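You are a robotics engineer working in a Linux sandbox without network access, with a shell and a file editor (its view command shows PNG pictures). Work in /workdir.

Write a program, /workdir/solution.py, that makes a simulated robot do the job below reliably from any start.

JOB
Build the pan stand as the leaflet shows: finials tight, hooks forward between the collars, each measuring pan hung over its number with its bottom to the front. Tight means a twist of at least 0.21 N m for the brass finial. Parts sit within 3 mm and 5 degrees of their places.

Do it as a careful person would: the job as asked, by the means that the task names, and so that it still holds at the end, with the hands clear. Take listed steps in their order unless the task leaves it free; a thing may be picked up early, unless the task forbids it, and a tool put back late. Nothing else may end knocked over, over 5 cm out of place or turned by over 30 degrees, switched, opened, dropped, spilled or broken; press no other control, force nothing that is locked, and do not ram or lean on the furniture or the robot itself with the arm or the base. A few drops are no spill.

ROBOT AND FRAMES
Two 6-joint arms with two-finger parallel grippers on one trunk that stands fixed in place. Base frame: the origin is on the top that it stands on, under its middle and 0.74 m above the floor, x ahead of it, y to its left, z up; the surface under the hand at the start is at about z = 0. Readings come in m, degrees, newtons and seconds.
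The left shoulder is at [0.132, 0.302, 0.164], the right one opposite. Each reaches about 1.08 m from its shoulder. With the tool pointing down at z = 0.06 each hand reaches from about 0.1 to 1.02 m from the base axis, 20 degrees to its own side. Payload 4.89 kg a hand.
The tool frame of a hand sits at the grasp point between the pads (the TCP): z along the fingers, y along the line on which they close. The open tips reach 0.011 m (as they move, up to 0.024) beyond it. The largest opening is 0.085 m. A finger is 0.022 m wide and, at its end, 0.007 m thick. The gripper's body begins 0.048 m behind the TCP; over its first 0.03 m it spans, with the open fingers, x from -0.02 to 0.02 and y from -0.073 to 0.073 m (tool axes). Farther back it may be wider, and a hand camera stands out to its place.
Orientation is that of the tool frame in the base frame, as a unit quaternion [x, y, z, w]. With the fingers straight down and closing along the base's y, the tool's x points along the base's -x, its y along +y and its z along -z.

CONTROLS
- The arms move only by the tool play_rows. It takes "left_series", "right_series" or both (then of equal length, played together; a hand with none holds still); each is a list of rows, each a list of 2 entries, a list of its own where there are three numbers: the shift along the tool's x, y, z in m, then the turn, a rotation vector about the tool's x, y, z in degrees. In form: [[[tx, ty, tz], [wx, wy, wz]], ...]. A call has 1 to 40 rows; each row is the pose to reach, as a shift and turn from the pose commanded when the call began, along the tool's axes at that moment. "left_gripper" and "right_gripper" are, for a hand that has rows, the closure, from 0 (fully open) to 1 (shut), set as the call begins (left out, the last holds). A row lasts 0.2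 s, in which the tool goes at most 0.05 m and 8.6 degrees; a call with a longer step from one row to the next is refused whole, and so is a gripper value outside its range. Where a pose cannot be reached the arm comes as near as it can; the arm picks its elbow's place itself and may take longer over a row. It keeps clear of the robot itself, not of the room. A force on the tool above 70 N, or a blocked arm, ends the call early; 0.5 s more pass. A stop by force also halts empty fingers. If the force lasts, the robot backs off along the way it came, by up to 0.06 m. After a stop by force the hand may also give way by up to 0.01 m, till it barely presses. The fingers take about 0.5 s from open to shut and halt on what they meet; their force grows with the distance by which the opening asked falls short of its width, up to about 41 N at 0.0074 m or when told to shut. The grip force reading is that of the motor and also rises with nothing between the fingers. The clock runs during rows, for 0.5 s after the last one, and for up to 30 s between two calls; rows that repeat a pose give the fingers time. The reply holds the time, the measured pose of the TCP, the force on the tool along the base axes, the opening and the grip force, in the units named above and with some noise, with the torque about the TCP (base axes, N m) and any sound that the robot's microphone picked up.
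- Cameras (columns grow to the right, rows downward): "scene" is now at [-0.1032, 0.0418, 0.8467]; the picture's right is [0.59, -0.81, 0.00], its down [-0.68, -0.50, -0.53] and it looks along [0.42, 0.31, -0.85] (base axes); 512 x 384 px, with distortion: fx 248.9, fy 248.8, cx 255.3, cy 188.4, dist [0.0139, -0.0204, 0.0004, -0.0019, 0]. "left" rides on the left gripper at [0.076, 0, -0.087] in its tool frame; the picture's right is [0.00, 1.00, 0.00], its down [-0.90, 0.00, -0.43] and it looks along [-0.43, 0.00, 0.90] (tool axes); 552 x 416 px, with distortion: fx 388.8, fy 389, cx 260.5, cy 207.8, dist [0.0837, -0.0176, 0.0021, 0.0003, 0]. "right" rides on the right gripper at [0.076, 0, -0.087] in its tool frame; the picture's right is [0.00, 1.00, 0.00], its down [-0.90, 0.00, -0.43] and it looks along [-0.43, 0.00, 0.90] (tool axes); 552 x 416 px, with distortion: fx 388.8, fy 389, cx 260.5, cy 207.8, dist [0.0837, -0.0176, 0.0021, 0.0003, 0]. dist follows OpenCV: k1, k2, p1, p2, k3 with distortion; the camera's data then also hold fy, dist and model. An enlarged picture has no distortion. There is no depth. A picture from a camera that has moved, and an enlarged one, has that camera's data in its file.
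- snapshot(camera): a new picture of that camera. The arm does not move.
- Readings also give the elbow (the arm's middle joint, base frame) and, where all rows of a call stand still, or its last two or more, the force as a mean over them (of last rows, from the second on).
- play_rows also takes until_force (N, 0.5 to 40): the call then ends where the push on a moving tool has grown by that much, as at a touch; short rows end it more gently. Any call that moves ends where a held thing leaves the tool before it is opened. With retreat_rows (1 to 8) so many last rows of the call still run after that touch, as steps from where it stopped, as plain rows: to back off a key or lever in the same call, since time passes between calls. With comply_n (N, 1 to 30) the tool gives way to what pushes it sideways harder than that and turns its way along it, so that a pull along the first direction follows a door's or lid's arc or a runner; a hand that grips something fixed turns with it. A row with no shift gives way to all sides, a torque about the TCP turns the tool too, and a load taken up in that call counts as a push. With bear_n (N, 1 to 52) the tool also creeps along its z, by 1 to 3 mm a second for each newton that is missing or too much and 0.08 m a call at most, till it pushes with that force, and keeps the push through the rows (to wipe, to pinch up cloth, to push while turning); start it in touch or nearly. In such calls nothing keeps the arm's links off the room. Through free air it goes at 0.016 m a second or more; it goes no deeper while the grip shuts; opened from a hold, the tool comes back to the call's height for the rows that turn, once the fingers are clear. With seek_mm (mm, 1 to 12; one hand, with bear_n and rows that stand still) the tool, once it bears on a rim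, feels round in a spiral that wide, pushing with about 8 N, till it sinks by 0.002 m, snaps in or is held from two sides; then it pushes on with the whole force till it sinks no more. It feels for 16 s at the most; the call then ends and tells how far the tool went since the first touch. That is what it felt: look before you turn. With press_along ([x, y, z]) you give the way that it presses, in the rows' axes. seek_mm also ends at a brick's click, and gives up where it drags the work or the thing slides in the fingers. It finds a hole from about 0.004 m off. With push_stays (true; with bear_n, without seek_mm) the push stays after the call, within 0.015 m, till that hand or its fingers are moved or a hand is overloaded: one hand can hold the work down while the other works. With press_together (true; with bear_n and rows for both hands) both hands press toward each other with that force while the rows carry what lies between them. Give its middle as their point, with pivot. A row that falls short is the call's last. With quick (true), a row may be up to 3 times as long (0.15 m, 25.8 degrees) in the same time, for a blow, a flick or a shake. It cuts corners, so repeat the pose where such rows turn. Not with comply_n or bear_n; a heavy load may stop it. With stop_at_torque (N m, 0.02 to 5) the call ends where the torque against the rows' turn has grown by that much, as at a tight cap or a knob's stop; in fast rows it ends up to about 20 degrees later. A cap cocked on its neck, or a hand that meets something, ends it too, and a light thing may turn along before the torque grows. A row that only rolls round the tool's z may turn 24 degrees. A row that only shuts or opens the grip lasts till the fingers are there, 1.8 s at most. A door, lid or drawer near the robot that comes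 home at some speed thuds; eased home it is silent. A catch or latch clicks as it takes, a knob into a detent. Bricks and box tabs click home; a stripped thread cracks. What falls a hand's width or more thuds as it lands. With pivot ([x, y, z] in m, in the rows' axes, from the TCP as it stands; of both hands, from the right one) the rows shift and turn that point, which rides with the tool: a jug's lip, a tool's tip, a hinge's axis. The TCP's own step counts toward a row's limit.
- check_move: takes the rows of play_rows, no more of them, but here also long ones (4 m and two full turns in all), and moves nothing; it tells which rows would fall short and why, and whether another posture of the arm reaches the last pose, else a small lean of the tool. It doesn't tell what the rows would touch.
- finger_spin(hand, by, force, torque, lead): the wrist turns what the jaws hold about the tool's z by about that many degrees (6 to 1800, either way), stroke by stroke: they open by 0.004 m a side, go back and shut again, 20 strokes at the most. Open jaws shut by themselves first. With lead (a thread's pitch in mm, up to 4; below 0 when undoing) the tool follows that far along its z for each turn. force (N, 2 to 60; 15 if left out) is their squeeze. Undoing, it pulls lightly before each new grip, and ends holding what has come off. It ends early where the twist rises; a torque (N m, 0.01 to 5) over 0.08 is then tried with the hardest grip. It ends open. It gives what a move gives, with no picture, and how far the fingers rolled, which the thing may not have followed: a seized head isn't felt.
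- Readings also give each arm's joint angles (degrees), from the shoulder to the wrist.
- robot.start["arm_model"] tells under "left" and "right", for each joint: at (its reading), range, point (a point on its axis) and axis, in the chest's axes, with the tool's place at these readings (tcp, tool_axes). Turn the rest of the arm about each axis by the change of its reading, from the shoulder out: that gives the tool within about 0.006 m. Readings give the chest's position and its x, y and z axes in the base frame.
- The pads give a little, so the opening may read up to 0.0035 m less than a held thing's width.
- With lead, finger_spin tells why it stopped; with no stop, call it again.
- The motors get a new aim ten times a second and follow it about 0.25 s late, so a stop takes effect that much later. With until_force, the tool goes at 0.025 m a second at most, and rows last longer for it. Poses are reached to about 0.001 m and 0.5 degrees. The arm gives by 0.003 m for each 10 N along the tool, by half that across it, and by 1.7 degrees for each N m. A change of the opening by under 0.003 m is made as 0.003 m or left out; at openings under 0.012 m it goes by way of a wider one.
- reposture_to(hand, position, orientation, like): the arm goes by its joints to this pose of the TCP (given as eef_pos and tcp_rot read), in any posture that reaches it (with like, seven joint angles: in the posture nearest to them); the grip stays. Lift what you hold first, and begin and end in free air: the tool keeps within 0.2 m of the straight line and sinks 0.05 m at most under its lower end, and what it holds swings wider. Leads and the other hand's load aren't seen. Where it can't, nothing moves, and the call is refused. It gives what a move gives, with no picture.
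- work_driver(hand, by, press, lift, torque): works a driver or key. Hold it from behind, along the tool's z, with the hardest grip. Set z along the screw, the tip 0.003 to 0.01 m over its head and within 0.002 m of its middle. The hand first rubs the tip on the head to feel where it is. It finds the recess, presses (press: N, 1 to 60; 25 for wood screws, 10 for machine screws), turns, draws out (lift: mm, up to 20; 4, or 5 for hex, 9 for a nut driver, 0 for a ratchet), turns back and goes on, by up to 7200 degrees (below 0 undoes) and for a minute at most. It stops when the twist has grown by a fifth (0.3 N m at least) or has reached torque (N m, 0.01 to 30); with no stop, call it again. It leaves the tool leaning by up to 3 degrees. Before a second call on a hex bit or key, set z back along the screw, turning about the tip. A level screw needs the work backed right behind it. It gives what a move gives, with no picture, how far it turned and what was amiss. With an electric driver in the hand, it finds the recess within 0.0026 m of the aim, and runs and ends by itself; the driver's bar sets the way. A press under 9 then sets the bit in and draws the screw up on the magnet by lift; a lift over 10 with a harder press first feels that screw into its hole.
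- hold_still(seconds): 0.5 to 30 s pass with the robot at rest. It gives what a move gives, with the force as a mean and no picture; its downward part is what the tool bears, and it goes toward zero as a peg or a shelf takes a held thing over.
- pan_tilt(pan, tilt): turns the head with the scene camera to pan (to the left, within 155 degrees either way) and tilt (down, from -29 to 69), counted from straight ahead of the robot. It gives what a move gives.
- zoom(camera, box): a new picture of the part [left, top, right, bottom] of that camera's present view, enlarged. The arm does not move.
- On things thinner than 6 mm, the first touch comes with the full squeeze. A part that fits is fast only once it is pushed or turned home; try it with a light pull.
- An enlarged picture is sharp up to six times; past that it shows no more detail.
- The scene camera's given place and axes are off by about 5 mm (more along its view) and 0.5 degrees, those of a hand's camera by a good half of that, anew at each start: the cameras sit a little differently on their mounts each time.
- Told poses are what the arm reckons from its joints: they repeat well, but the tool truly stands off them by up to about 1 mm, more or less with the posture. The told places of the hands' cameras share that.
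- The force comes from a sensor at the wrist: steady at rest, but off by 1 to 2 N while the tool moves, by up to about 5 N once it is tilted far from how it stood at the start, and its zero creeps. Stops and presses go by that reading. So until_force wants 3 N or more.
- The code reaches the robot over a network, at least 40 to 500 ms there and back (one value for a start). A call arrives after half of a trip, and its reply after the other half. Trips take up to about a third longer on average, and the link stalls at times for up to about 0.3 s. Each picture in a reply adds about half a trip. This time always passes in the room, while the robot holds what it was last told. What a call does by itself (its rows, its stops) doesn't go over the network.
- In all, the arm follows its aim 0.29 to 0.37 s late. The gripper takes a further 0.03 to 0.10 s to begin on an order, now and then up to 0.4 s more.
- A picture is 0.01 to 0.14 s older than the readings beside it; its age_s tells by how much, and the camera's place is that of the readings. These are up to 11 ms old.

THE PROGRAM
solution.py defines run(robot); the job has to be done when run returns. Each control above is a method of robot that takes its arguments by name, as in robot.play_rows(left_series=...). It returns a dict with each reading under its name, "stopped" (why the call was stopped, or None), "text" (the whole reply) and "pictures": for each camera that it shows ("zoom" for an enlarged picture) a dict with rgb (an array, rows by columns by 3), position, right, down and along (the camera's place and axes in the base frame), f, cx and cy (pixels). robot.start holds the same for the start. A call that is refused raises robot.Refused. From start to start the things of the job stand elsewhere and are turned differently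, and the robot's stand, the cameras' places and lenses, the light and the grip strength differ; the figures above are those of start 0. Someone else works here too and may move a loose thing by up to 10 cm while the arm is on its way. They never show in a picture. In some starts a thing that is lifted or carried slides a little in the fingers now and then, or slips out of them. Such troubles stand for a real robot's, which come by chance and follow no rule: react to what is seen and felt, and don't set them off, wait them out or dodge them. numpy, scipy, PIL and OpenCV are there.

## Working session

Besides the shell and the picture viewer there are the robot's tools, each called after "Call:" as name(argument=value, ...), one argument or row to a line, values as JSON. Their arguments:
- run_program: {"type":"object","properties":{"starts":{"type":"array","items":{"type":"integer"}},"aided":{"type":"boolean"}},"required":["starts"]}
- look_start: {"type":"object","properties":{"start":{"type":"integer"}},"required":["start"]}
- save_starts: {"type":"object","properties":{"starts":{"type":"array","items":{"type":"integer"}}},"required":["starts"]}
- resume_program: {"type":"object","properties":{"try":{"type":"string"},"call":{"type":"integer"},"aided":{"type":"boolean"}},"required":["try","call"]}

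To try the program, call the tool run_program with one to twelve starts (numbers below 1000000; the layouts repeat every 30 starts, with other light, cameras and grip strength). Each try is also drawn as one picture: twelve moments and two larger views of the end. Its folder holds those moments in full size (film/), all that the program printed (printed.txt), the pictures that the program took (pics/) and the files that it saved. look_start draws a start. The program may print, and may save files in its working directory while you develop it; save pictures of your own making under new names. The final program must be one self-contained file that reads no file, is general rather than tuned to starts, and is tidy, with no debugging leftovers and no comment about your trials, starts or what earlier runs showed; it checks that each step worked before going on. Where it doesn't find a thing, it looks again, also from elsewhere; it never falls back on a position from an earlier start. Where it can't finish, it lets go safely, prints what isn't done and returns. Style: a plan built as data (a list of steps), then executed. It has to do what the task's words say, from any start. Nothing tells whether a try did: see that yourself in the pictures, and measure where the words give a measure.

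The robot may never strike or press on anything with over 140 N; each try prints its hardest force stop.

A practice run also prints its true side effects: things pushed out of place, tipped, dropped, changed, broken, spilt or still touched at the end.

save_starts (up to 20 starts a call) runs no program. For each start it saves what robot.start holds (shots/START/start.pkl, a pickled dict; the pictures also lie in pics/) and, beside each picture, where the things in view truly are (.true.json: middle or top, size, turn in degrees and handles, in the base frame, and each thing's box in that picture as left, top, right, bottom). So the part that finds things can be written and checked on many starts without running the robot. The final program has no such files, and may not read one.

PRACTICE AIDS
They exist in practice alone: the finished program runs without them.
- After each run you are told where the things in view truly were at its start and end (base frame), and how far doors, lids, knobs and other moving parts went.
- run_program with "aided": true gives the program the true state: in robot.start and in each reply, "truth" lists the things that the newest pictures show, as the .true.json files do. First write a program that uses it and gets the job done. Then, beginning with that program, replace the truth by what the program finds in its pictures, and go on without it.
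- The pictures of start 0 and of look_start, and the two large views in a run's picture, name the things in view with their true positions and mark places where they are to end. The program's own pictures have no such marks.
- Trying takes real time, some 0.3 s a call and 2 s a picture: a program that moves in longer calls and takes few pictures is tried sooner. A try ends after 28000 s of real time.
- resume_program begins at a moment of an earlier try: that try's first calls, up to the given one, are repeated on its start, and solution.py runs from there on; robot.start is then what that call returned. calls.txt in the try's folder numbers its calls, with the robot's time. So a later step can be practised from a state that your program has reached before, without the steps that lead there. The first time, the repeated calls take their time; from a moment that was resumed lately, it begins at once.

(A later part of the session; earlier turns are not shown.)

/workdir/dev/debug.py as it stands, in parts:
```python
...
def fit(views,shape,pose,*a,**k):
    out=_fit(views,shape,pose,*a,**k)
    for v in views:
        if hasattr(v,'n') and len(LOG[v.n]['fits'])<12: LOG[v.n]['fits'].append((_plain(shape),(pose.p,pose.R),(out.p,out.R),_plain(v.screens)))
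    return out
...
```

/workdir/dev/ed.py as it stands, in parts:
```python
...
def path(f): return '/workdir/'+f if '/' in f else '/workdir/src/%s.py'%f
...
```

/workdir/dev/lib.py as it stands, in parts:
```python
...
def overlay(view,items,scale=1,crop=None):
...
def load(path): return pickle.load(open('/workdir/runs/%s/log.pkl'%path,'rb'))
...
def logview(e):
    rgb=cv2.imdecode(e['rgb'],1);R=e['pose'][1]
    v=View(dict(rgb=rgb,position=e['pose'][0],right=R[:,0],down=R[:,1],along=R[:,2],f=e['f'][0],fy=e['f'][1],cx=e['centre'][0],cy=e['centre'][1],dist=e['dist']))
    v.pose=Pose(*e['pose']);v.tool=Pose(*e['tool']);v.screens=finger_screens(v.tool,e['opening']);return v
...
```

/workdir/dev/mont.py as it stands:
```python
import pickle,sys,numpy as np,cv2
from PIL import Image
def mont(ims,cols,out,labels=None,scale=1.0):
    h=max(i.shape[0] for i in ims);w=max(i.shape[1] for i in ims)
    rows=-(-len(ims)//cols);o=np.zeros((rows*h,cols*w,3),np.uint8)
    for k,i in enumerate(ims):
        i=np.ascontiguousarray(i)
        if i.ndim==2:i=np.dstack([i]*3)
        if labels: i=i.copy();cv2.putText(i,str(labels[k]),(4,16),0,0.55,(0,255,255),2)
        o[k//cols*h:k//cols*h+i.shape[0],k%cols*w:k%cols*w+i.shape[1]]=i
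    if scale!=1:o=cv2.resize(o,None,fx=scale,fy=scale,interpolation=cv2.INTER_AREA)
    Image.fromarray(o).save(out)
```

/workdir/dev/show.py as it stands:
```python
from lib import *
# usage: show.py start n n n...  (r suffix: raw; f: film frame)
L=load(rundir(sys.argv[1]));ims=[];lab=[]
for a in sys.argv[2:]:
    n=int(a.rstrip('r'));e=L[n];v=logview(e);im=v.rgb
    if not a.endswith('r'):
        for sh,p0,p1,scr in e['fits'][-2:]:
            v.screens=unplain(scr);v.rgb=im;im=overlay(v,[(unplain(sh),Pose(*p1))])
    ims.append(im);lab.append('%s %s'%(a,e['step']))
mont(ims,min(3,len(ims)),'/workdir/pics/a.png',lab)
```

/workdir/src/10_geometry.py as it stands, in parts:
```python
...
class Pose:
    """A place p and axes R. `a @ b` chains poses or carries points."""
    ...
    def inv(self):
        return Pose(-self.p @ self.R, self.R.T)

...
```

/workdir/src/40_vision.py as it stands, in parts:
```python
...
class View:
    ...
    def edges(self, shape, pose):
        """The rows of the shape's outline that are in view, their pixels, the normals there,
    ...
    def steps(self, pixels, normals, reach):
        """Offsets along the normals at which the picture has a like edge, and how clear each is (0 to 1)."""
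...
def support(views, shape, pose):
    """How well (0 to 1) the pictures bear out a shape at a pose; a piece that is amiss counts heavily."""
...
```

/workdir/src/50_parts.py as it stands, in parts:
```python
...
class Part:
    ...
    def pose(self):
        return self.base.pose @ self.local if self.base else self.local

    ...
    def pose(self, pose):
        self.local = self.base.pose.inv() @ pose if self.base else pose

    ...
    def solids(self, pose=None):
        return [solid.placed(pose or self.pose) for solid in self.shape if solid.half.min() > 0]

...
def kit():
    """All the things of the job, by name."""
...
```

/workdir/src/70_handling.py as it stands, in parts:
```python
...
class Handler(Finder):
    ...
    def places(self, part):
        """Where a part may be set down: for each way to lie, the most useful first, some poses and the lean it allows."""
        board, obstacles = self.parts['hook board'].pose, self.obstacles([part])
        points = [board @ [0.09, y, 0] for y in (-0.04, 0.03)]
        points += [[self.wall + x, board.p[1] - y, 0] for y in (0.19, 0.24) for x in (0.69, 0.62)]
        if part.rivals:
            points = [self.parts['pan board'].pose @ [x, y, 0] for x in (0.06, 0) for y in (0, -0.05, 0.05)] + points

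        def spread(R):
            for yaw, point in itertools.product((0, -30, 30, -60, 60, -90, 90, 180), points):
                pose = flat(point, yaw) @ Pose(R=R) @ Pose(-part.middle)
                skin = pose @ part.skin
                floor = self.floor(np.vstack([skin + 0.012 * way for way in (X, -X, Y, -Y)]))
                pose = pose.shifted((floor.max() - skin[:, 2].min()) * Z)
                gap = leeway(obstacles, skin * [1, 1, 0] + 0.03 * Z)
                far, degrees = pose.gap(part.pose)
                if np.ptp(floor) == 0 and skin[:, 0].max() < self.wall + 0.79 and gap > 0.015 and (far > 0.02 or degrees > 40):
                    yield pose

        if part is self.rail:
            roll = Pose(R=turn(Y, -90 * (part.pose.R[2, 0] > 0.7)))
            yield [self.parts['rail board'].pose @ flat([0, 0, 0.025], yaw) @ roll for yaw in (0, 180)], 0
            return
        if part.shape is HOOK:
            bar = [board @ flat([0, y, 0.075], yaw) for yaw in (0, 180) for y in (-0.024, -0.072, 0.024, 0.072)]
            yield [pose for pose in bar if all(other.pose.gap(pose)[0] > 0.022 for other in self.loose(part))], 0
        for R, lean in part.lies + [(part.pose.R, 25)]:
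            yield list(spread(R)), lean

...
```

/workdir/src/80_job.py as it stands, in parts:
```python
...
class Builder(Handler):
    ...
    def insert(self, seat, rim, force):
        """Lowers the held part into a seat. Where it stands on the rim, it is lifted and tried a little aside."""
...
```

View /workdir/pics/a.png

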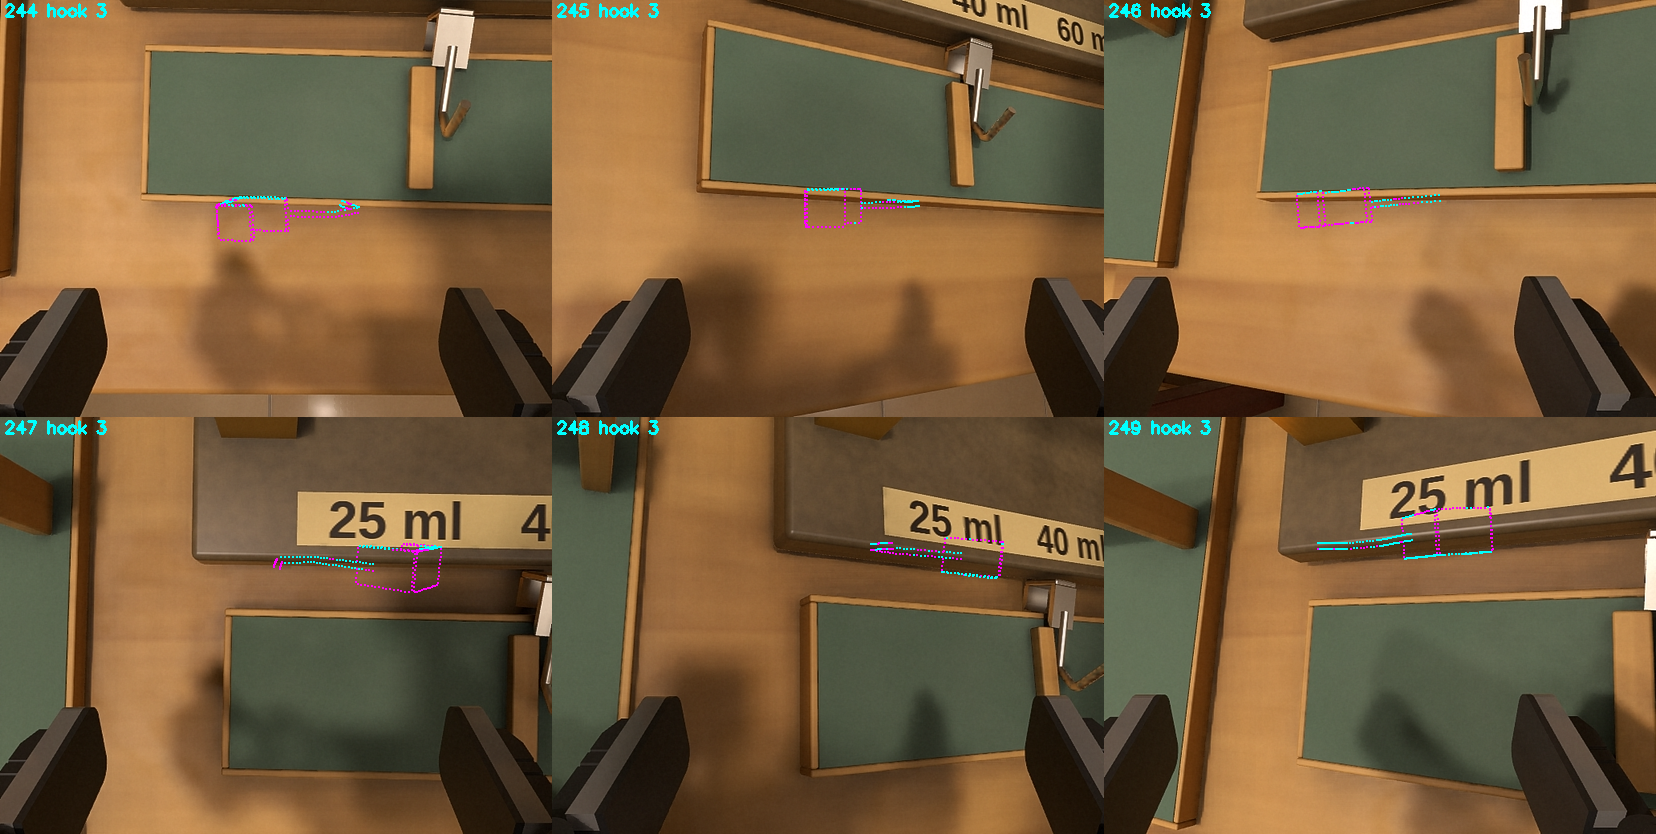

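```bash
cd /workdir/dev; sed -n 70,140p lib.py; sed -n 140,226p ../src/40_vision.py; cat ../src/15_shapes.py | sed -n 60,124p; ls -d ../runs/*/log.pkl | wc -l
```

```text
def show(par,sd): print('  '.join('%s=%.2f(%.2f)'%(n,par[n],sd[n]) for n in sd))
def load(path): return pickle.load(open('/workdir/runs/%s/log.pkl'%path,'rb'))
def truths(L,name):
    best=[]
    for r in L:
        t=[x for x in r.get('truth',[]) if x['name']==name]
        if len(t)>len(best): best=t
    return best
def toolof(r):
    h=r['hand'];return Pose(h['left_eef_pos'],Rotation.from_quat(h['left_tcp_rot']).as_matrix()),h['left_opening']
def mkview(r,mount=CAMERA):
    T,o=toolof(r);v=View(pic(r),T@mount,finger_screens(T,o));v.tool=T;return v
def unplain(L): return [Solid(k,Pose(p,R),h,d) for k,p,R,h,d in L]
def logview(e):
    rgb=cv2.imdecode(e['rgb'],1);R=e['pose'][1]
    v=View(dict(rgb=rgb,position=e['pose'][0],right=R[:,0],down=R[:,1],along=R[:,2],f=e['f'][0],fy=e['f'][1],cx=e['centre'][0],cy=e['centre'][1],dist=e['dist']))
    v.pose=Pose(*e['pose']);v.tool=Pose(*e['tool']);v.screens=finger_screens(v.tool,e['opening']);return v
def rundir(s):
    return s if '_' in str(s) else sorted(os.path.basename(d) for d in glob.glob('/workdir/runs/*_start%s'%s))[-1]
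PARKED={'right_eef_pos':[0.48,-0.45,0.33],'right_tcp_rot':[0,1,0,0],'right_joint angles':[-22.6,-12.6,0,103.6,91,90,-22.6],'right_opening':0.0853,'right_wrist_force':[0,0,0],'right_torque':[0,0,0]}
class Fake:
    Refused=RuntimeError
def restore(run,index):
    """A Builder with the knowledge that a run had at a step."""
    run=sorted(glob.glob('/workdir/runs/%s*'%run))[-1];S=pickle.load(open(run+'/states.pkl','rb'))[index]
    r=Fake();r.start={'left_torque':[0,0,0],**PARKED,**S['start'],**S['reply'],'pictures':{'left':S['lens']}};b=Builder(r)
    for k,v in S['poses'].items(): setattr(b,k,Pose(*v))
    for k,v in S['other'].items(): setattr(b,k,v)
    for k,v in S['parts'].items(): b.parts[k].pose=v and Pose(*v)
    for k,v in S['bases'].items():
        if v: b.parts[k].rest(b.parts[v],b.parts[v].pose.inv()@b.parts[k].pose)
    b.fixtures=unplain(S['fixtures']);b.hand.aim=Pose(*S['aim']);b.idle=b.other.solids();return b
def blame(b,tool,opening,but=()):
    q=b.hand.kin.solve(tool)
    if q is None: return 'unreachable'
    out={'self':b.hand.kin.clearance(q,[])[0]}
    for k,s in enumerate(b.fixtures+b.idle): out['fix%d'%k]=b.hand.kin.clearance(q,[s])[0]
    f=finger_balls(opening)
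    for n,p in b.parts.items():
        if p.pose is not None and p not in but:
            out[n]=b.hand.kin.clearance(q,p.solids())[0]
            out['f '+n]=0.008+4*min((s.distance(tool@f[:,:3])-f[:,3]).min() for s in p.solids())
    return ', '.join('%s %.0f'%(k,v*1000) for k,v in sorted(out.items(),key=lambda kv:kv[1])[:2] if v<0.03)
Solid.distance=lambda s,p:distances([s],p)[0]
_cl=Kinematics.clearance
Kinematics.clearance=lambda k,q,obs,*a,**kw:_cl(k,q,obs or [ball([9000,0,0],1)],*a,**kw)

import warnings;warnings.filterwarnings('ignore',message='Gimbal')
Pose.__repr__=lambda self:'%s mm %s deg' % (np.round(self.p * 1000, 1), np.round(Rotation.from_matrix(self.R).as_euler('ZYX', degrees=True), 2))
        found = []
        for view, camera in zip(views, cameras):
            now = state @ ways
            rows, pixels, normals, leeway = view.edges(shape, pose.nudged(now[:6]))
            if spread:
                rows, pixels, normals, leeway = (a[::1 + len(a) * len(views) // 600] for a in (rows, pixels, normals, leeway))
            if not len(rows):
                continue
            moved = [view.project(pose.nudged(s[:6]) @ rows[:, :3], camera.nudged(s[6:])) for s in now + 0.001 * ways]
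            slope = ((moved - pixels) * normals).sum(2).T / 0.001
            reach = np.minimum(4 * leeway + 2 * spread * np.linalg.norm(slope, axis=1), 110)
            offsets, clear = view.steps(pixels, normals, reach.max())
            clearest = np.argsort(-clear * (np.abs(offsets) < reach[:, None]), axis=1)[:, :8]
            offsets, clear = (np.take_along_axis(a, clearest, 1) for a in (offsets, clear))
            found.append((slope / leeway[:, None], (offsets + (slope @ state)[:, None]) / leeway[:, None], clear))
        if not found:
            break
        starts = state + spread * dice.normal(size=(1 + int(160 * spread), len(ways)))
        starts[0] = state
        state = settle(starts, *(np.vstack(a) for a in zip(*found)),
                       (6, 4, 3, 2, 1.5, 1.2, 1, 1) if spread else (1.5, 1.2, 1, 1, 1))
        for view, camera in zip(views, cameras):
            view.pose = camera.nudged((state @ ways)[6:])
    return pose.nudged((state @ ways)[:6]) @ local


def finger_screens(tool, opening):
    """What the fingers hide from the hand's camera."""
    y, tip = opening * 500, finger_tip(opening) * 1000
    solids = [block([-12, s * (y - 1), tip + 1], [12, s * (y + 9), tip - 45]) for s in (-1, 1)]
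    solids += [block([-15, s * (y + 2), tip - 12], [15, s * (y + 15), tip - 70]) for s in (-1, 1)]
    solids += [block([-20, s * (y + 4), tip - 32], [20, s * (y + 35), tip - 70]) for s in (-1, 1)]
    return [solid.placed(tool) for solid in solids]


TURNS = 12


class Scanner:
    """Matches shapes against the edges in pictures, on a grid within reach (along x, y) of a frame's origin."""

    def __init__(self, views, frame, reach, size, cell):
        self.views, self.frame, self.cell, self.levels = views, frame, cell, {}
        self.pad = int(size / cell) + 2
        self.counts = [int(r / cell) for r in np.broadcast_to(reach, 2)]

    def maps(self, level):
        """For each of TURNS directions, how clearly the pictures show such an edge near each cell of a level."""
        if level not in self.levels:
            fine = [self.cell * np.arange(-n - self.pad, n + self.pad + 0.1, 0.5) for n in self.counts]
            grid = np.stack([*np.meshgrid(*fine, indexing='ij'), np.full([len(a) for a in fine], level)], -1)
            maps = np.zeros((TURNS, *grid[::2, ::2].shape[:2]), np.float32)
            for view in self.views:
                pixels = view.project(self.frame @ grid)
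                image = cv2.GaussianBlur(view.sample(view.rgb, pixels).astype(np.float32), (0, 0), 0.8)
                gy, gx = (cv2.Scharr(image, -1, *d, scale=1 / 32) for d in ((1, 0), (0, 1)))
                c, s = (gx * gx - gy * gy).sum(2), 2 * (gx * gy).sum(2)
                size = np.hypot(c, s) + 1e-6
                strength = np.maximum(np.sqrt(size) - view.grain, 0) * view.inside(pixels)
                clear = strength / (strength + 5 * view.grain)
                for k in range(TURNS):
                    cos, sin = float(np.cos(2 * np.pi * k / TURNS)), float(np.sin(2 * np.pi * k / TURNS))
                    like = clear * np.maximum(-(c * cos + s * sin) / size, 0) ** 4
                    maps[k] = np.maximum(maps[k], cv2.dilate(like, np.ones((3, 3)))[::2, ::2])
            self.levels[level] = maps - 0.7 * cv2.blur(maps.mean(0), (5, 5))
        return self.levels[level]

    def scan(self, shape, yaws, count, lie=Pose()):
        """Merits and poses of the likeliest places for a shape that lies in a given way, seen along the frame's z."""
        rows = outline([solid.placed(lie) for solid in shape], 50 * Z, 1.5 * self.cell)
        rows = rows[np.abs(rows[:, 5]) < 0.8]
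        levels, (nx, ny) = np.round(rows[:, 2] / (3 * self.cell)), self.counts
        scores = np.zeros((len(yaws), 2 * nx + 1, 2 * ny + 1), np.float32)
        for level in np.unique(levels):
            part, maps = rows[levels == level], self.maps(3 * self.cell * level)
            for score, yaw in zip(scores, yaws):
                cells = np.round(part[:, :3] @ turn(Z, yaw).T / self.cell).astype(int) + self.pad
                kinds = np.round((np.degrees(np.arctan2(part[:, 4], part[:, 3])) + yaw) / 180 * TURNS).astype(int) % TURNS
                for (i, j, _), k in zip(cells.tolist(), kinds.tolist()):
                    score += maps[k, i:i + 2 * nx + 1, j:j + 2 * ny + 1]
        found = []
        for _ in range(count):
            k, i, j = np.unravel_index(scores.argmax(), scores.shape)
            found.append((scores[k, i, j] / np.sqrt(len(rows)),
                          self.frame @ flat([(i - nx) * self.cell, (j - ny) * self.cell, 0], yaws[k]) @ lie))
            scores[np.abs(wrap(np.array(yaws) - yaws[k])) < 20, max(i - 4, 0):i + 5, max(j - 4, 0):j + 5] = -np.inf
        return found
            u = unit(np.cross(eye, [0.6, 0.8, 0.01]))
            rows = [hoop(eye * share ** 2, a * np.sqrt(1 - share ** 2), step, u, np.cross(unit(eye), u))]
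        rows = np.vstack(rows + [np.zeros((0, 6))])
        return np.c_[self.pose @ rows[:, :3], rows[:, 3:] @ self.pose.R.T]

    def hides(self, points, eye):
        half = self.half - 0.00005
        if half[2] <= 0:
            return np.zeros(len(points), bool)
        start = self.pose.inv() @ points
        way = self.pose.inv() @ eye - start
        near, far = slab_span(start, way, half)
        if self.kind != 'box':
            count = 2 if self.kind == 'rod' else 3
            near[:, 0], far[:, 0] = near[:, 1], far[:, 1] = round_span(start[:, :count], way[:, :count], half[0])
        return np.maximum(near.max(1), 0) < np.minimum(far.min(1), 1)

    def bulk(self):
        """Balls that roughly fill the solid."""
        k = self.half.argmax()
        radius = np.delete(self.half, k).max()
        end = np.eye(3)[k] * (self.half[k] - 0.7 * radius) * (self.half[k] > radius)
        return balls(self.pose @ -end, self.pose @ end, 1.2 * radius)

    def placed(self, pose):
        return Solid(self.kind, pose @ self.pose, self.half, self.drawn)


def block(low, high, drawn=True):
    """A box between two corners, given in mm."""
    low, high = np.array(low) / 1000, np.array(high) / 1000
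    return Solid('box', Pose((low + high) / 2), np.abs(high - low) / 2, drawn)


def rod(a, b, radius, axis=Z, drawn=True):
    """A round bar from a to b in mm, or a circle about an axis if they are the same."""
    a, b = np.array(a) / 1000, np.array(b) / 1000
    length = np.linalg.norm(b - a)
    return Solid('rod', Pose((a + b) / 2, onto(Z, b - a if length else axis)), [radius / 1000, radius / 1000, length / 2], drawn)


def ball(centre, radius):
    return Solid('ball', Pose(np.array(centre) / 1000), [radius / 1000] * 3)


def distances(solids, points):
    """For each of some solids, how far each of some points lies outside it."""
    kind = np.array([solid.kind for solid in solids])
    p, R, half = (np.array(column) for column in zip(*((solid.pose.p, solid.pose.R, solid.half) for solid in solids)))
    x, y, z = np.abs(R.transpose(0, 2, 1) @ (np.reshape(points, (-1, 3)).T - p[..., None])).transpose(1, 0, 2)
    box, sphere = (kind == 'box')[:, None], (kind == 'ball')[:, None]
    out = np.array([np.sqrt(x * x + y * y * ~box + z * z * sphere), y * box, z * ~sphere]) - half.T[..., None]
    far = np.sqrt((np.maximum(out, 0) ** 2).sum(0)) + np.minimum(out.max(0), 0)
    return far.reshape(len(solids), *np.shape(points)[:-1])


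def leeway(solids, points, radii=0.0):
    """The least gap between some solids and some points or balls."""
    return (distances(solids, points) - radii).min()


def outline(shape, eye, step):
    """The edge points of a shape that an eye in its frame sees: place, direction, number of the solid."""
    rows = np.vstack([np.insert(solid.edges(eye, step), 6, k, axis=1) for k, solid in enumerate(shape) if solid.drawn])
    return rows[~np.any([solid.hides(rows[:, :3], eye) for solid in shape], axis=0)]
180
```

```bash
cd /workdir/dev; cat > studyset.py <<'E'
from lib import *
K=kit();out=[]
for d in sorted(glob.glob('/workdir/runs/*/log.pkl')):
    run=d.split('/')[-2]
    try: L=pickle.load(open(d,'rb'))
    except Exception: continue
    if not L or not isinstance(L[0],dict): continue
    groups={}
    for n,e in enumerate(L):
        if 'study' in e: groups.setdefault(id(e['study'][1]),[]).append(n)
    for ns in groups.values():
        es=[L[n] for n in ns];name=es[0]['study'][0]
        if not any(e.get('truth') for e in es): continue
        part=K[name];pose=Pose(*es[0]['fits'][0][1])
        key={'hook':'saddle','fini':'finial','post':'post','rail':'brass rail'}.get(name[:4],'measuring')
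        T=[t for e in es for t in e.get('truth') or [] if key in t['name']]
        err=min([np.linalg.norm(np.array(t['centre'])-pose@part.middle) for t in T]+[9])
        out.append(dict(run=run,ns=ns,name=name,err=err,es=[{k:v for k,v in e.items()} for e in es]))
pickle.dump(out,open('/tmp/studies.pkl','wb'));print(len(out))
import collections;print(collections.Counter((o['name'][:4],o['err']<0.012) for o in out))
E
time python3 studyset.py
```

```text
211
Counter({('hook', np.True_): 68, ('hook', np.False_): 55, ('fini', np.True_): 26, ('rail', np.True_): 14, ('post', np.False_): 13, ('post', np.True_): 10, ('40 m', np.True_): 7, ('rail', np.False_): 4, ('60 m', np.True_): 4, ('fini', np.False_): 4, ('80 m', np.True_): 4, ('25 m', np.True_): 1, ('60 m', np.False_): 1})
real	0m7.530s
user	0m2.958s
sys	0m2.339s
```

```bash
cd /workdir/dev; cat > studyeval.py <<'E'
from lib import *
K=kit();S=pickle.load(open('/tmp/studies.pkl','rb'))
def ag(view,shape,pose):
    rows,pixels,normals,lee=view.edges(shape,pose)
    if not len(rows): return np.zeros((0,6))
    offsets,clear=view.steps(pixels,normals,3*lee.max())
    return np.c_[rows[:,6],(clear*np.exp(-0.25*(offsets/lee[:,None])**2)).max(1),rows[:,3:6]@pose.R.T,np.arctan2(normals[:,1],normals[:,0])]
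def gm(piece,met):
    count=np.bincount(piece);share=np.bincount(piece,met)/np.maximum(count,1)
    return float(np.exp(np.average(np.log(share+0.02),weights=np.sqrt(count))))
res=[]
for o in S:
    part=K[o['name']];pose=Pose(*o['es'][0]['fits'][0][1]);views=[logview(e) for e in o['es']]
    scr=[]
    for n,p in o['es'][0]['parts'].items():
        if n!=o['name'] and K[n].lies: scr+=K[n].solids(Pose(*p))
        if n=='hook board': scr+=K[n].solids(Pose(*p))[1:]
    for v in views: v.screens+=scr
    A=np.vstack([ag(v,part.shape,pose) for v in views])
    if len(A)<15: continue
    piece=A[:,0].astype(int);met=A[:,1];d=A[:,2:5]@pose.R
    s0=gm(piece,met);s1=gm(piece*3+np.abs(d).argmax(1),met)
    # weakest direction: generalized eigenvalue of the met edges' spread of directions
    w=A[:,2:5];M=(w.T*met)@w;N=w.T@w
    import scipy.linalg as sl
    e=sl.eigh(M,N+0.03*np.trace(N)*np.eye(3),eigvals_only=True)
    # evenness in the pictures
    ev=[]
    for v in views:
        B=ag(v,part.shape,pose)
        if len(B)>10:
            n=np.c_[np.cos(B[:,5]),np.sin(B[:,5])];ev.append(sl.eigh((n.T*B[:,1])@n,n.T@n+1e-6*np.eye(2),eigvals_only=True)[0])
    res.append((o['name'][:4],o['err'],s0,s1,e[0],np.mean(ev),o['run'],o['ns'][0]))
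pickle.dump(res,open('/tmp/res.pkl','wb'))
for kind in ('hook','fini','post','rail',' m'):
    for good in (True,False):
        R=[r for r in res if kind in r[0] and (r[1]<0.008)==good and (good or r[1]>0.015)]
        if not R: continue
        print(kind,good,len(R))
        for k,n in ((2,'now'),(3,'dir'),(4,'eig'),(5,'img')):
            a=np.sort([r[k] for r in R]);print('   ',n,np.round(a[:12] if good else a[::-1][:12],2), 'median %.2f'%np.median(a))
E
time python3 studyeval.py
```

```text
hook True 67
    now [0.37 0.45 0.47 0.47 0.49 0.49 0.5  0.5  0.5  0.5  0.5  0.51] median 0.58
    dir [0.31 0.42 0.44 0.45 0.46 0.46 0.47 0.48 0.48 0.48 0.48 0.48] median 0.54
    eig [0.12 0.2  0.22 0.23 0.23 0.24 0.24 0.25 0.25 0.25 0.25 0.25] median 0.33
    img [0.23 0.39 0.39 0.4  0.4  0.4  0.4  0.41 0.41 0.42 0.45 0.46] median 0.53
hook False 55
    now [0.77 0.74 0.65 0.63 0.46 0.43 0.42 0.42 0.42 0.41 0.4  0.4 ] median 0.36
    dir [0.7  0.6  0.54 0.44 0.32 0.31 0.3  0.3  0.3  0.29 0.29 0.28] median 0.23
    eig [0.47 0.34 0.27 0.23 0.22 0.19 0.15 0.13 0.12 0.12 0.11 0.1 ] median 0.02
    img [0.69 0.43 0.39 0.38 0.2  0.19 0.17 0.15 0.14 0.13 0.13 0.12] median 0.05
fini True 26
    now [0.42 0.44 0.44 0.45 0.45 0.46 0.47 0.48 0.49 0.53 0.61 0.75] median 0.77
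    dir [0.41 0.43 0.43 0.44 0.44 0.46 0.46 0.48 0.48 0.51 0.6  0.74] median 0.77
    eig [0.31 0.33 0.35 0.35 0.36 0.36 0.37 0.37 0.37 0.39 0.4  0.51] median 0.52
    img [0.38 0.38 0.4  0.42 0.42 0.43 0.43 0.44 0.45 0.48 0.55 0.72] median 0.73
fini False 4
    now [0.14 0.03 0.03 0.03] median 0.03
    dir [0.13 0.03 0.03 0.03] median 0.03
    eig [0.07 0.01 0.01 0.01] median 0.01
    img [0.07 0.01 0.01 0.01] median 0.01
post True 10
    now [0.63 0.66 0.67 0.7  0.71 0.71 0.71 0.74 0.78 0.85] median 0.71
    dir [0.61 0.61 0.62 0.62 0.62 0.63 0.69 0.71 0.73 0.83] median 0.63
    eig [0.25 0.26 0.26 0.26 0.29 0.31 0.33 0.36 0.36 0.37] median 0.30
    img [0.48 0.49 0.52 0.52 0.53 0.57 0.6  0.62 0.67 0.76] median 0.55
post False 12
    now [0.84 0.68 0.52 0.49 0.44 0.38 0.37 0.35 0.34 0.31 0.22 0.17] median 0.38
    dir [0.8  0.64 0.44 0.34 0.31 0.3  0.28 0.26 0.26 0.22 0.14 0.14] median 0.29
    eig [ 0.26  0.18  0.17  0.13  0.13  0.1   0.04  0.04  0.03  0.01  0.   -0.  ] median 0.07
    img [0.6  0.4  0.29 0.15 0.14 0.14 0.13 0.13 0.04 0.02 0.01 0.  ] median 0.13
rail True 14
    now [0.59 0.6  0.61 0.63 0.66 0.66 0.66 0.67 0.67 0.69 0.69 0.7 ] median 0.67
    dir [0.57 0.59 0.59 0.61 0.64 0.65 0.66 0.66 0.66 0.68 0.69 0.69] median 0.66
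    eig [0.4  0.44 0.44 0.49 0.5  0.52 0.53 0.53 0.53 0.55 0.55 0.55] median 0.53
    img [0.55 0.55 0.56 0.56 0.58 0.59 0.6  0.6  0.61 0.61 0.62 0.62] median 0.60
rail False 4
    now [0.48 0.33 0.29 0.26] median 0.31
    dir [0.41 0.22 0.22 0.16] median 0.22
    eig [0.35 0.12 0.04 0.01] median 0.08
    img [0.45 0.11 0.06 0.02] median 0.08
 m True 16
    now [0.39 0.53 0.55 0.56 0.57 0.57 0.6  0.61 0.63 0.65 0.66 0.66] median 0.62
    dir [0.36 0.51 0.51 0.52 0.55 0.55 0.57 0.59 0.61 0.63 0.63 0.64] median 0.60
    eig [0.25 0.27 0.27 0.29 0.31 0.31 0.34 0.35 0.35 0.35 0.35 0.36] median 0.35
    img [0.34 0.37 0.4  0.45 0.48 0.49 0.5  0.52 0.52 0.52 0.52 0.53] median 0.52
 m False 1
    now [0.46] median 0.46
    dir [0.4] median 0.40
    eig [0.18] median 0.18
    img [0.18] median 0.18
real	0m14.512s
user	0m14.391s
sys	0m0.284s
```

```bash
cd /workdir; sed -n 218,237p runs/048_start1028/notes.txt | grep -v refit | sed -E 's/ to \[.*deg (0\.0[0-9][0-9])[0-9]* .*/ w=\1/' | cut -c1-200; cd dev; python3 show.py 048_start1028 196 197 200 201 204 208 2>&1 | tail -3
```

```text
   move left hook 1 [439.2 378.   15.2] mm [ 52.28 -49.93 -69.81] deg tool [472.9 392.5  33.2] mm [-100.48  -54.93  175.91] deg w=0.052
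   study hook 1 [466. 375.  19.] [193, 194, 195] 0.60 [421.3 361.4  12.7] mm [ 11.83 -77.55 -17.08] deg up [ 0.98 -0.06  0.21] mid [447. 360.  20.] TRUE(449 359 21 t77)
   move left hook 1 [421.3 361.4  12.7] mm [ 11.83 -77.55 -17.08] deg tool [442.3 360.5  27.4] mm [ 172.77  -32.93 -175.67] deg w=0.013
   #581 play_rows | stopped in row 4 (left hand): touch
   study hook 1 [447. 360.  20.] [197, 198, 199] 0.62 [421.5 361.1  14.4] mm [ -3.74 -77.61   0.38] deg up [0.98 0.   0.21] mid [448. 360.  21.] TRUE(449 359 21 t77)
   move left hook 1 [421.5 361.1  14.4] mm [ -3.74 -77.61   0.38] deg tool [441.3 359.9  32.8] mm [176.69 -33.   179.9 ] deg w=0.013
   #593 play_rows | stopped in row 8 (left hand): touch
   study hook 1 [448. 360.  21.] [201, 202, 203] 0.63 [421.3 361.7  13.1] mm [ -1.71 -76.25  -1.76] deg up [ 0.97 -0.01  0.24] mid [448. 360.  19.] TRUE(449 359 21 t77)
   move left hook 1 [421.3 361.7  13.1] mm [ -1.71 -76.25  -1.76] deg tool [442.2 360.6  27.7] mm [ -3.69  33.   179.5 ] deg w=0.013
   #607 play_rows | stopped in row 5 (left hand): touch
   study hook 1 [448. 360.  19.] [205, 206, 207] 0.62 [421.3 361.3  13.4] mm [  2.4  -77.4   -5.59] deg up [ 0.98 -0.02  0.22] mid [447. 360.  20.] TRUE(449 359 21 t77)
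   move left hook 1 [421.3 361.3  13.4] mm [  2.4  -77.4   -5.59] deg tool [443.  363.4  27.1] mm [ 175.77  -43.99 -178.31] deg w=0.014
   #619 play_rows | stopped in row 4 (left hand): touch
   study hook 1 [447. 360.  20.] [209, 210, 211] 0.64 [421.5 361.6  13.6] mm [-14.67 -76.32  10.79] deg up [0.97 0.04 0.23] mid [448. 359.  20.] TRUE(449 359 21 t77)
   move left hook 1 [421.5 361.6  13.6] mm [-14.67 -76.32  10.79] deg tool [442.8 356.5  27.2] mm [178.28 -43.95 176.47] deg w=0.013
   #631 play_rows | stopped in row 5 (left hand): touch
   study hook 1 [448. 359.  20.] [213, 214, 215] 0.63 [421.  361.9  13.5] mm [-17.95 -76.09  13.25] deg up [0.97 0.06 0.23] mid [447. 359.  20.] TRUE(449 359 21 t77)
   move left hook 1 [421.  361.9  13.5] mm [-17.95 -76.09  13.25] deg tool [445.4 358.9  28. ] mm [179.42 -54.88 174.51] deg w=0.013
   #643 play_rows | stopped in row 4 (left hand): touch
   study hook 1 [447. 359.  20.] [217, 218, 219] 0.63 [420.3 362.2  13.3] mm [-19.99 -77.54  15.02] deg up [0.98 0.06 0.21] mid [446. 359.  20.] TRUE(448 359 22 t79)
```

View /workdir/pics/a.png

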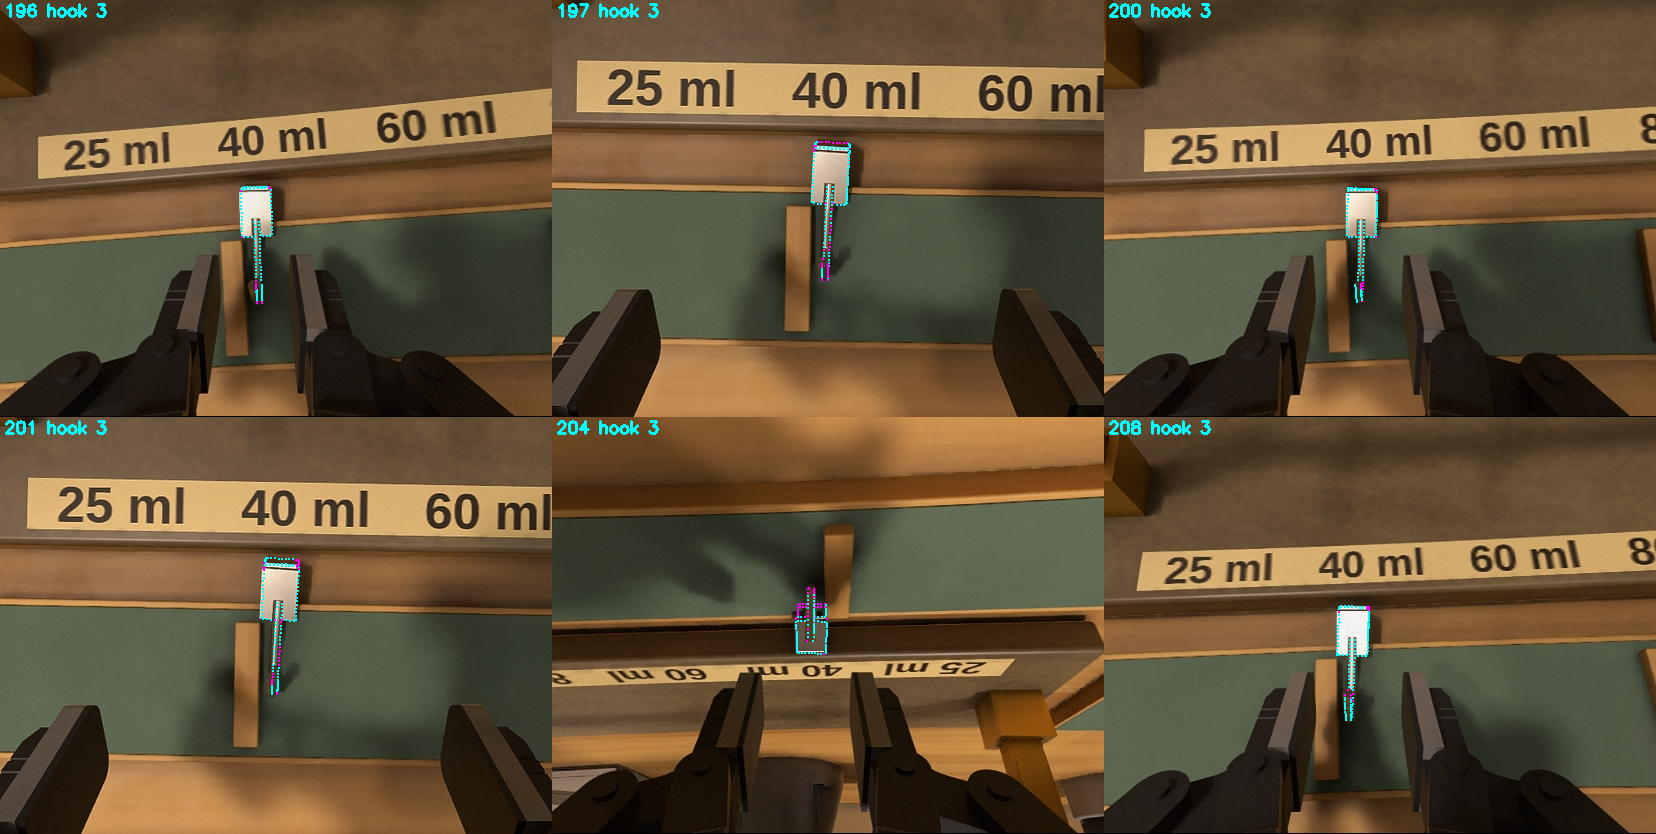

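```bash
cd /workdir; grep -n "refit rail board" runs/048_start1028/notes.txt | head -8 | cut -c1-150; cd dev; cat > /tmp/o.py <<'E'
import sys;sys.path.insert(0,'/workdir/dev')
from lib import *
L=load('048_start1028');K=kit();ims=[]
for n in (197,198,199):
    e=L[n];v=logview(e)
    ims.append(overlay(v,[(K[k].shape,Pose(*e['parts'][k])) for k in ('rail board','foot')]))
cv2.imwrite('/workdir/pics/a.png',np.hstack(ims)[...,::-1])
views=[logview(L[n]) for n in (197,198,199)]
for k in ('rail board','foot'):
    p=Pose(*L[197]['parts'][k]);q=fit(views,K[k].shape,p,K[k].slack);print(k,p.inv()@q,support(views,K[k].shape,q),support(views,K[k].shape,p))
E
python3 /tmp/o.py
```

```text
18:   refit rail board [0, 1, 2, 3] 0.68  [-2.7 -0.2  0. ] mm [-0.06  0.    0.  ] deg
29:   refit rail board [10] 0.53  [-0.3  0.8  1.5] mm [-0.14 -0.01  0.07] deg
30:   refit rail board [11] 0.54  [-0.3 -0.3 -1.3] mm [ 0.1   0.04 -0.11] deg
31:   refit rail board [10, 11] 0.56  [0.  0.1 0. ] mm [-0.06  0.06  0.17] deg
32:   refit rail board [12] 0.70  [-0.4 -0.5  0.7] mm [ 0.02  0.01 -0.06] deg
94:   refit rail board [94, 95, 96, 97, 98, 99] 0.83  [ 0.3 -0.2 -0.6] mm [0.06 0.15 0.17] deg
157:   refit rail board [137, 138, 139, 140, 141, 142] 0.80  [ 0.2 -0.1 -0.7] mm [0.11 0.15 0.02] deg
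207:   refit rail board [183, 184, 185, 186, 187, 188] 0.80  [18.   5.6 -0.4] mm [2.82 0.09 0.01] deg
rail board [-9.9 -3.4 -0.3] mm [-2.75 -0.13 -0.  ] deg 0.6667257858781851 0.07250767137153018
foot [0.2 0.2 0. ] mm [0.08 0.   0.  ] deg 0.7025678063268611 0.6542194429613492
```

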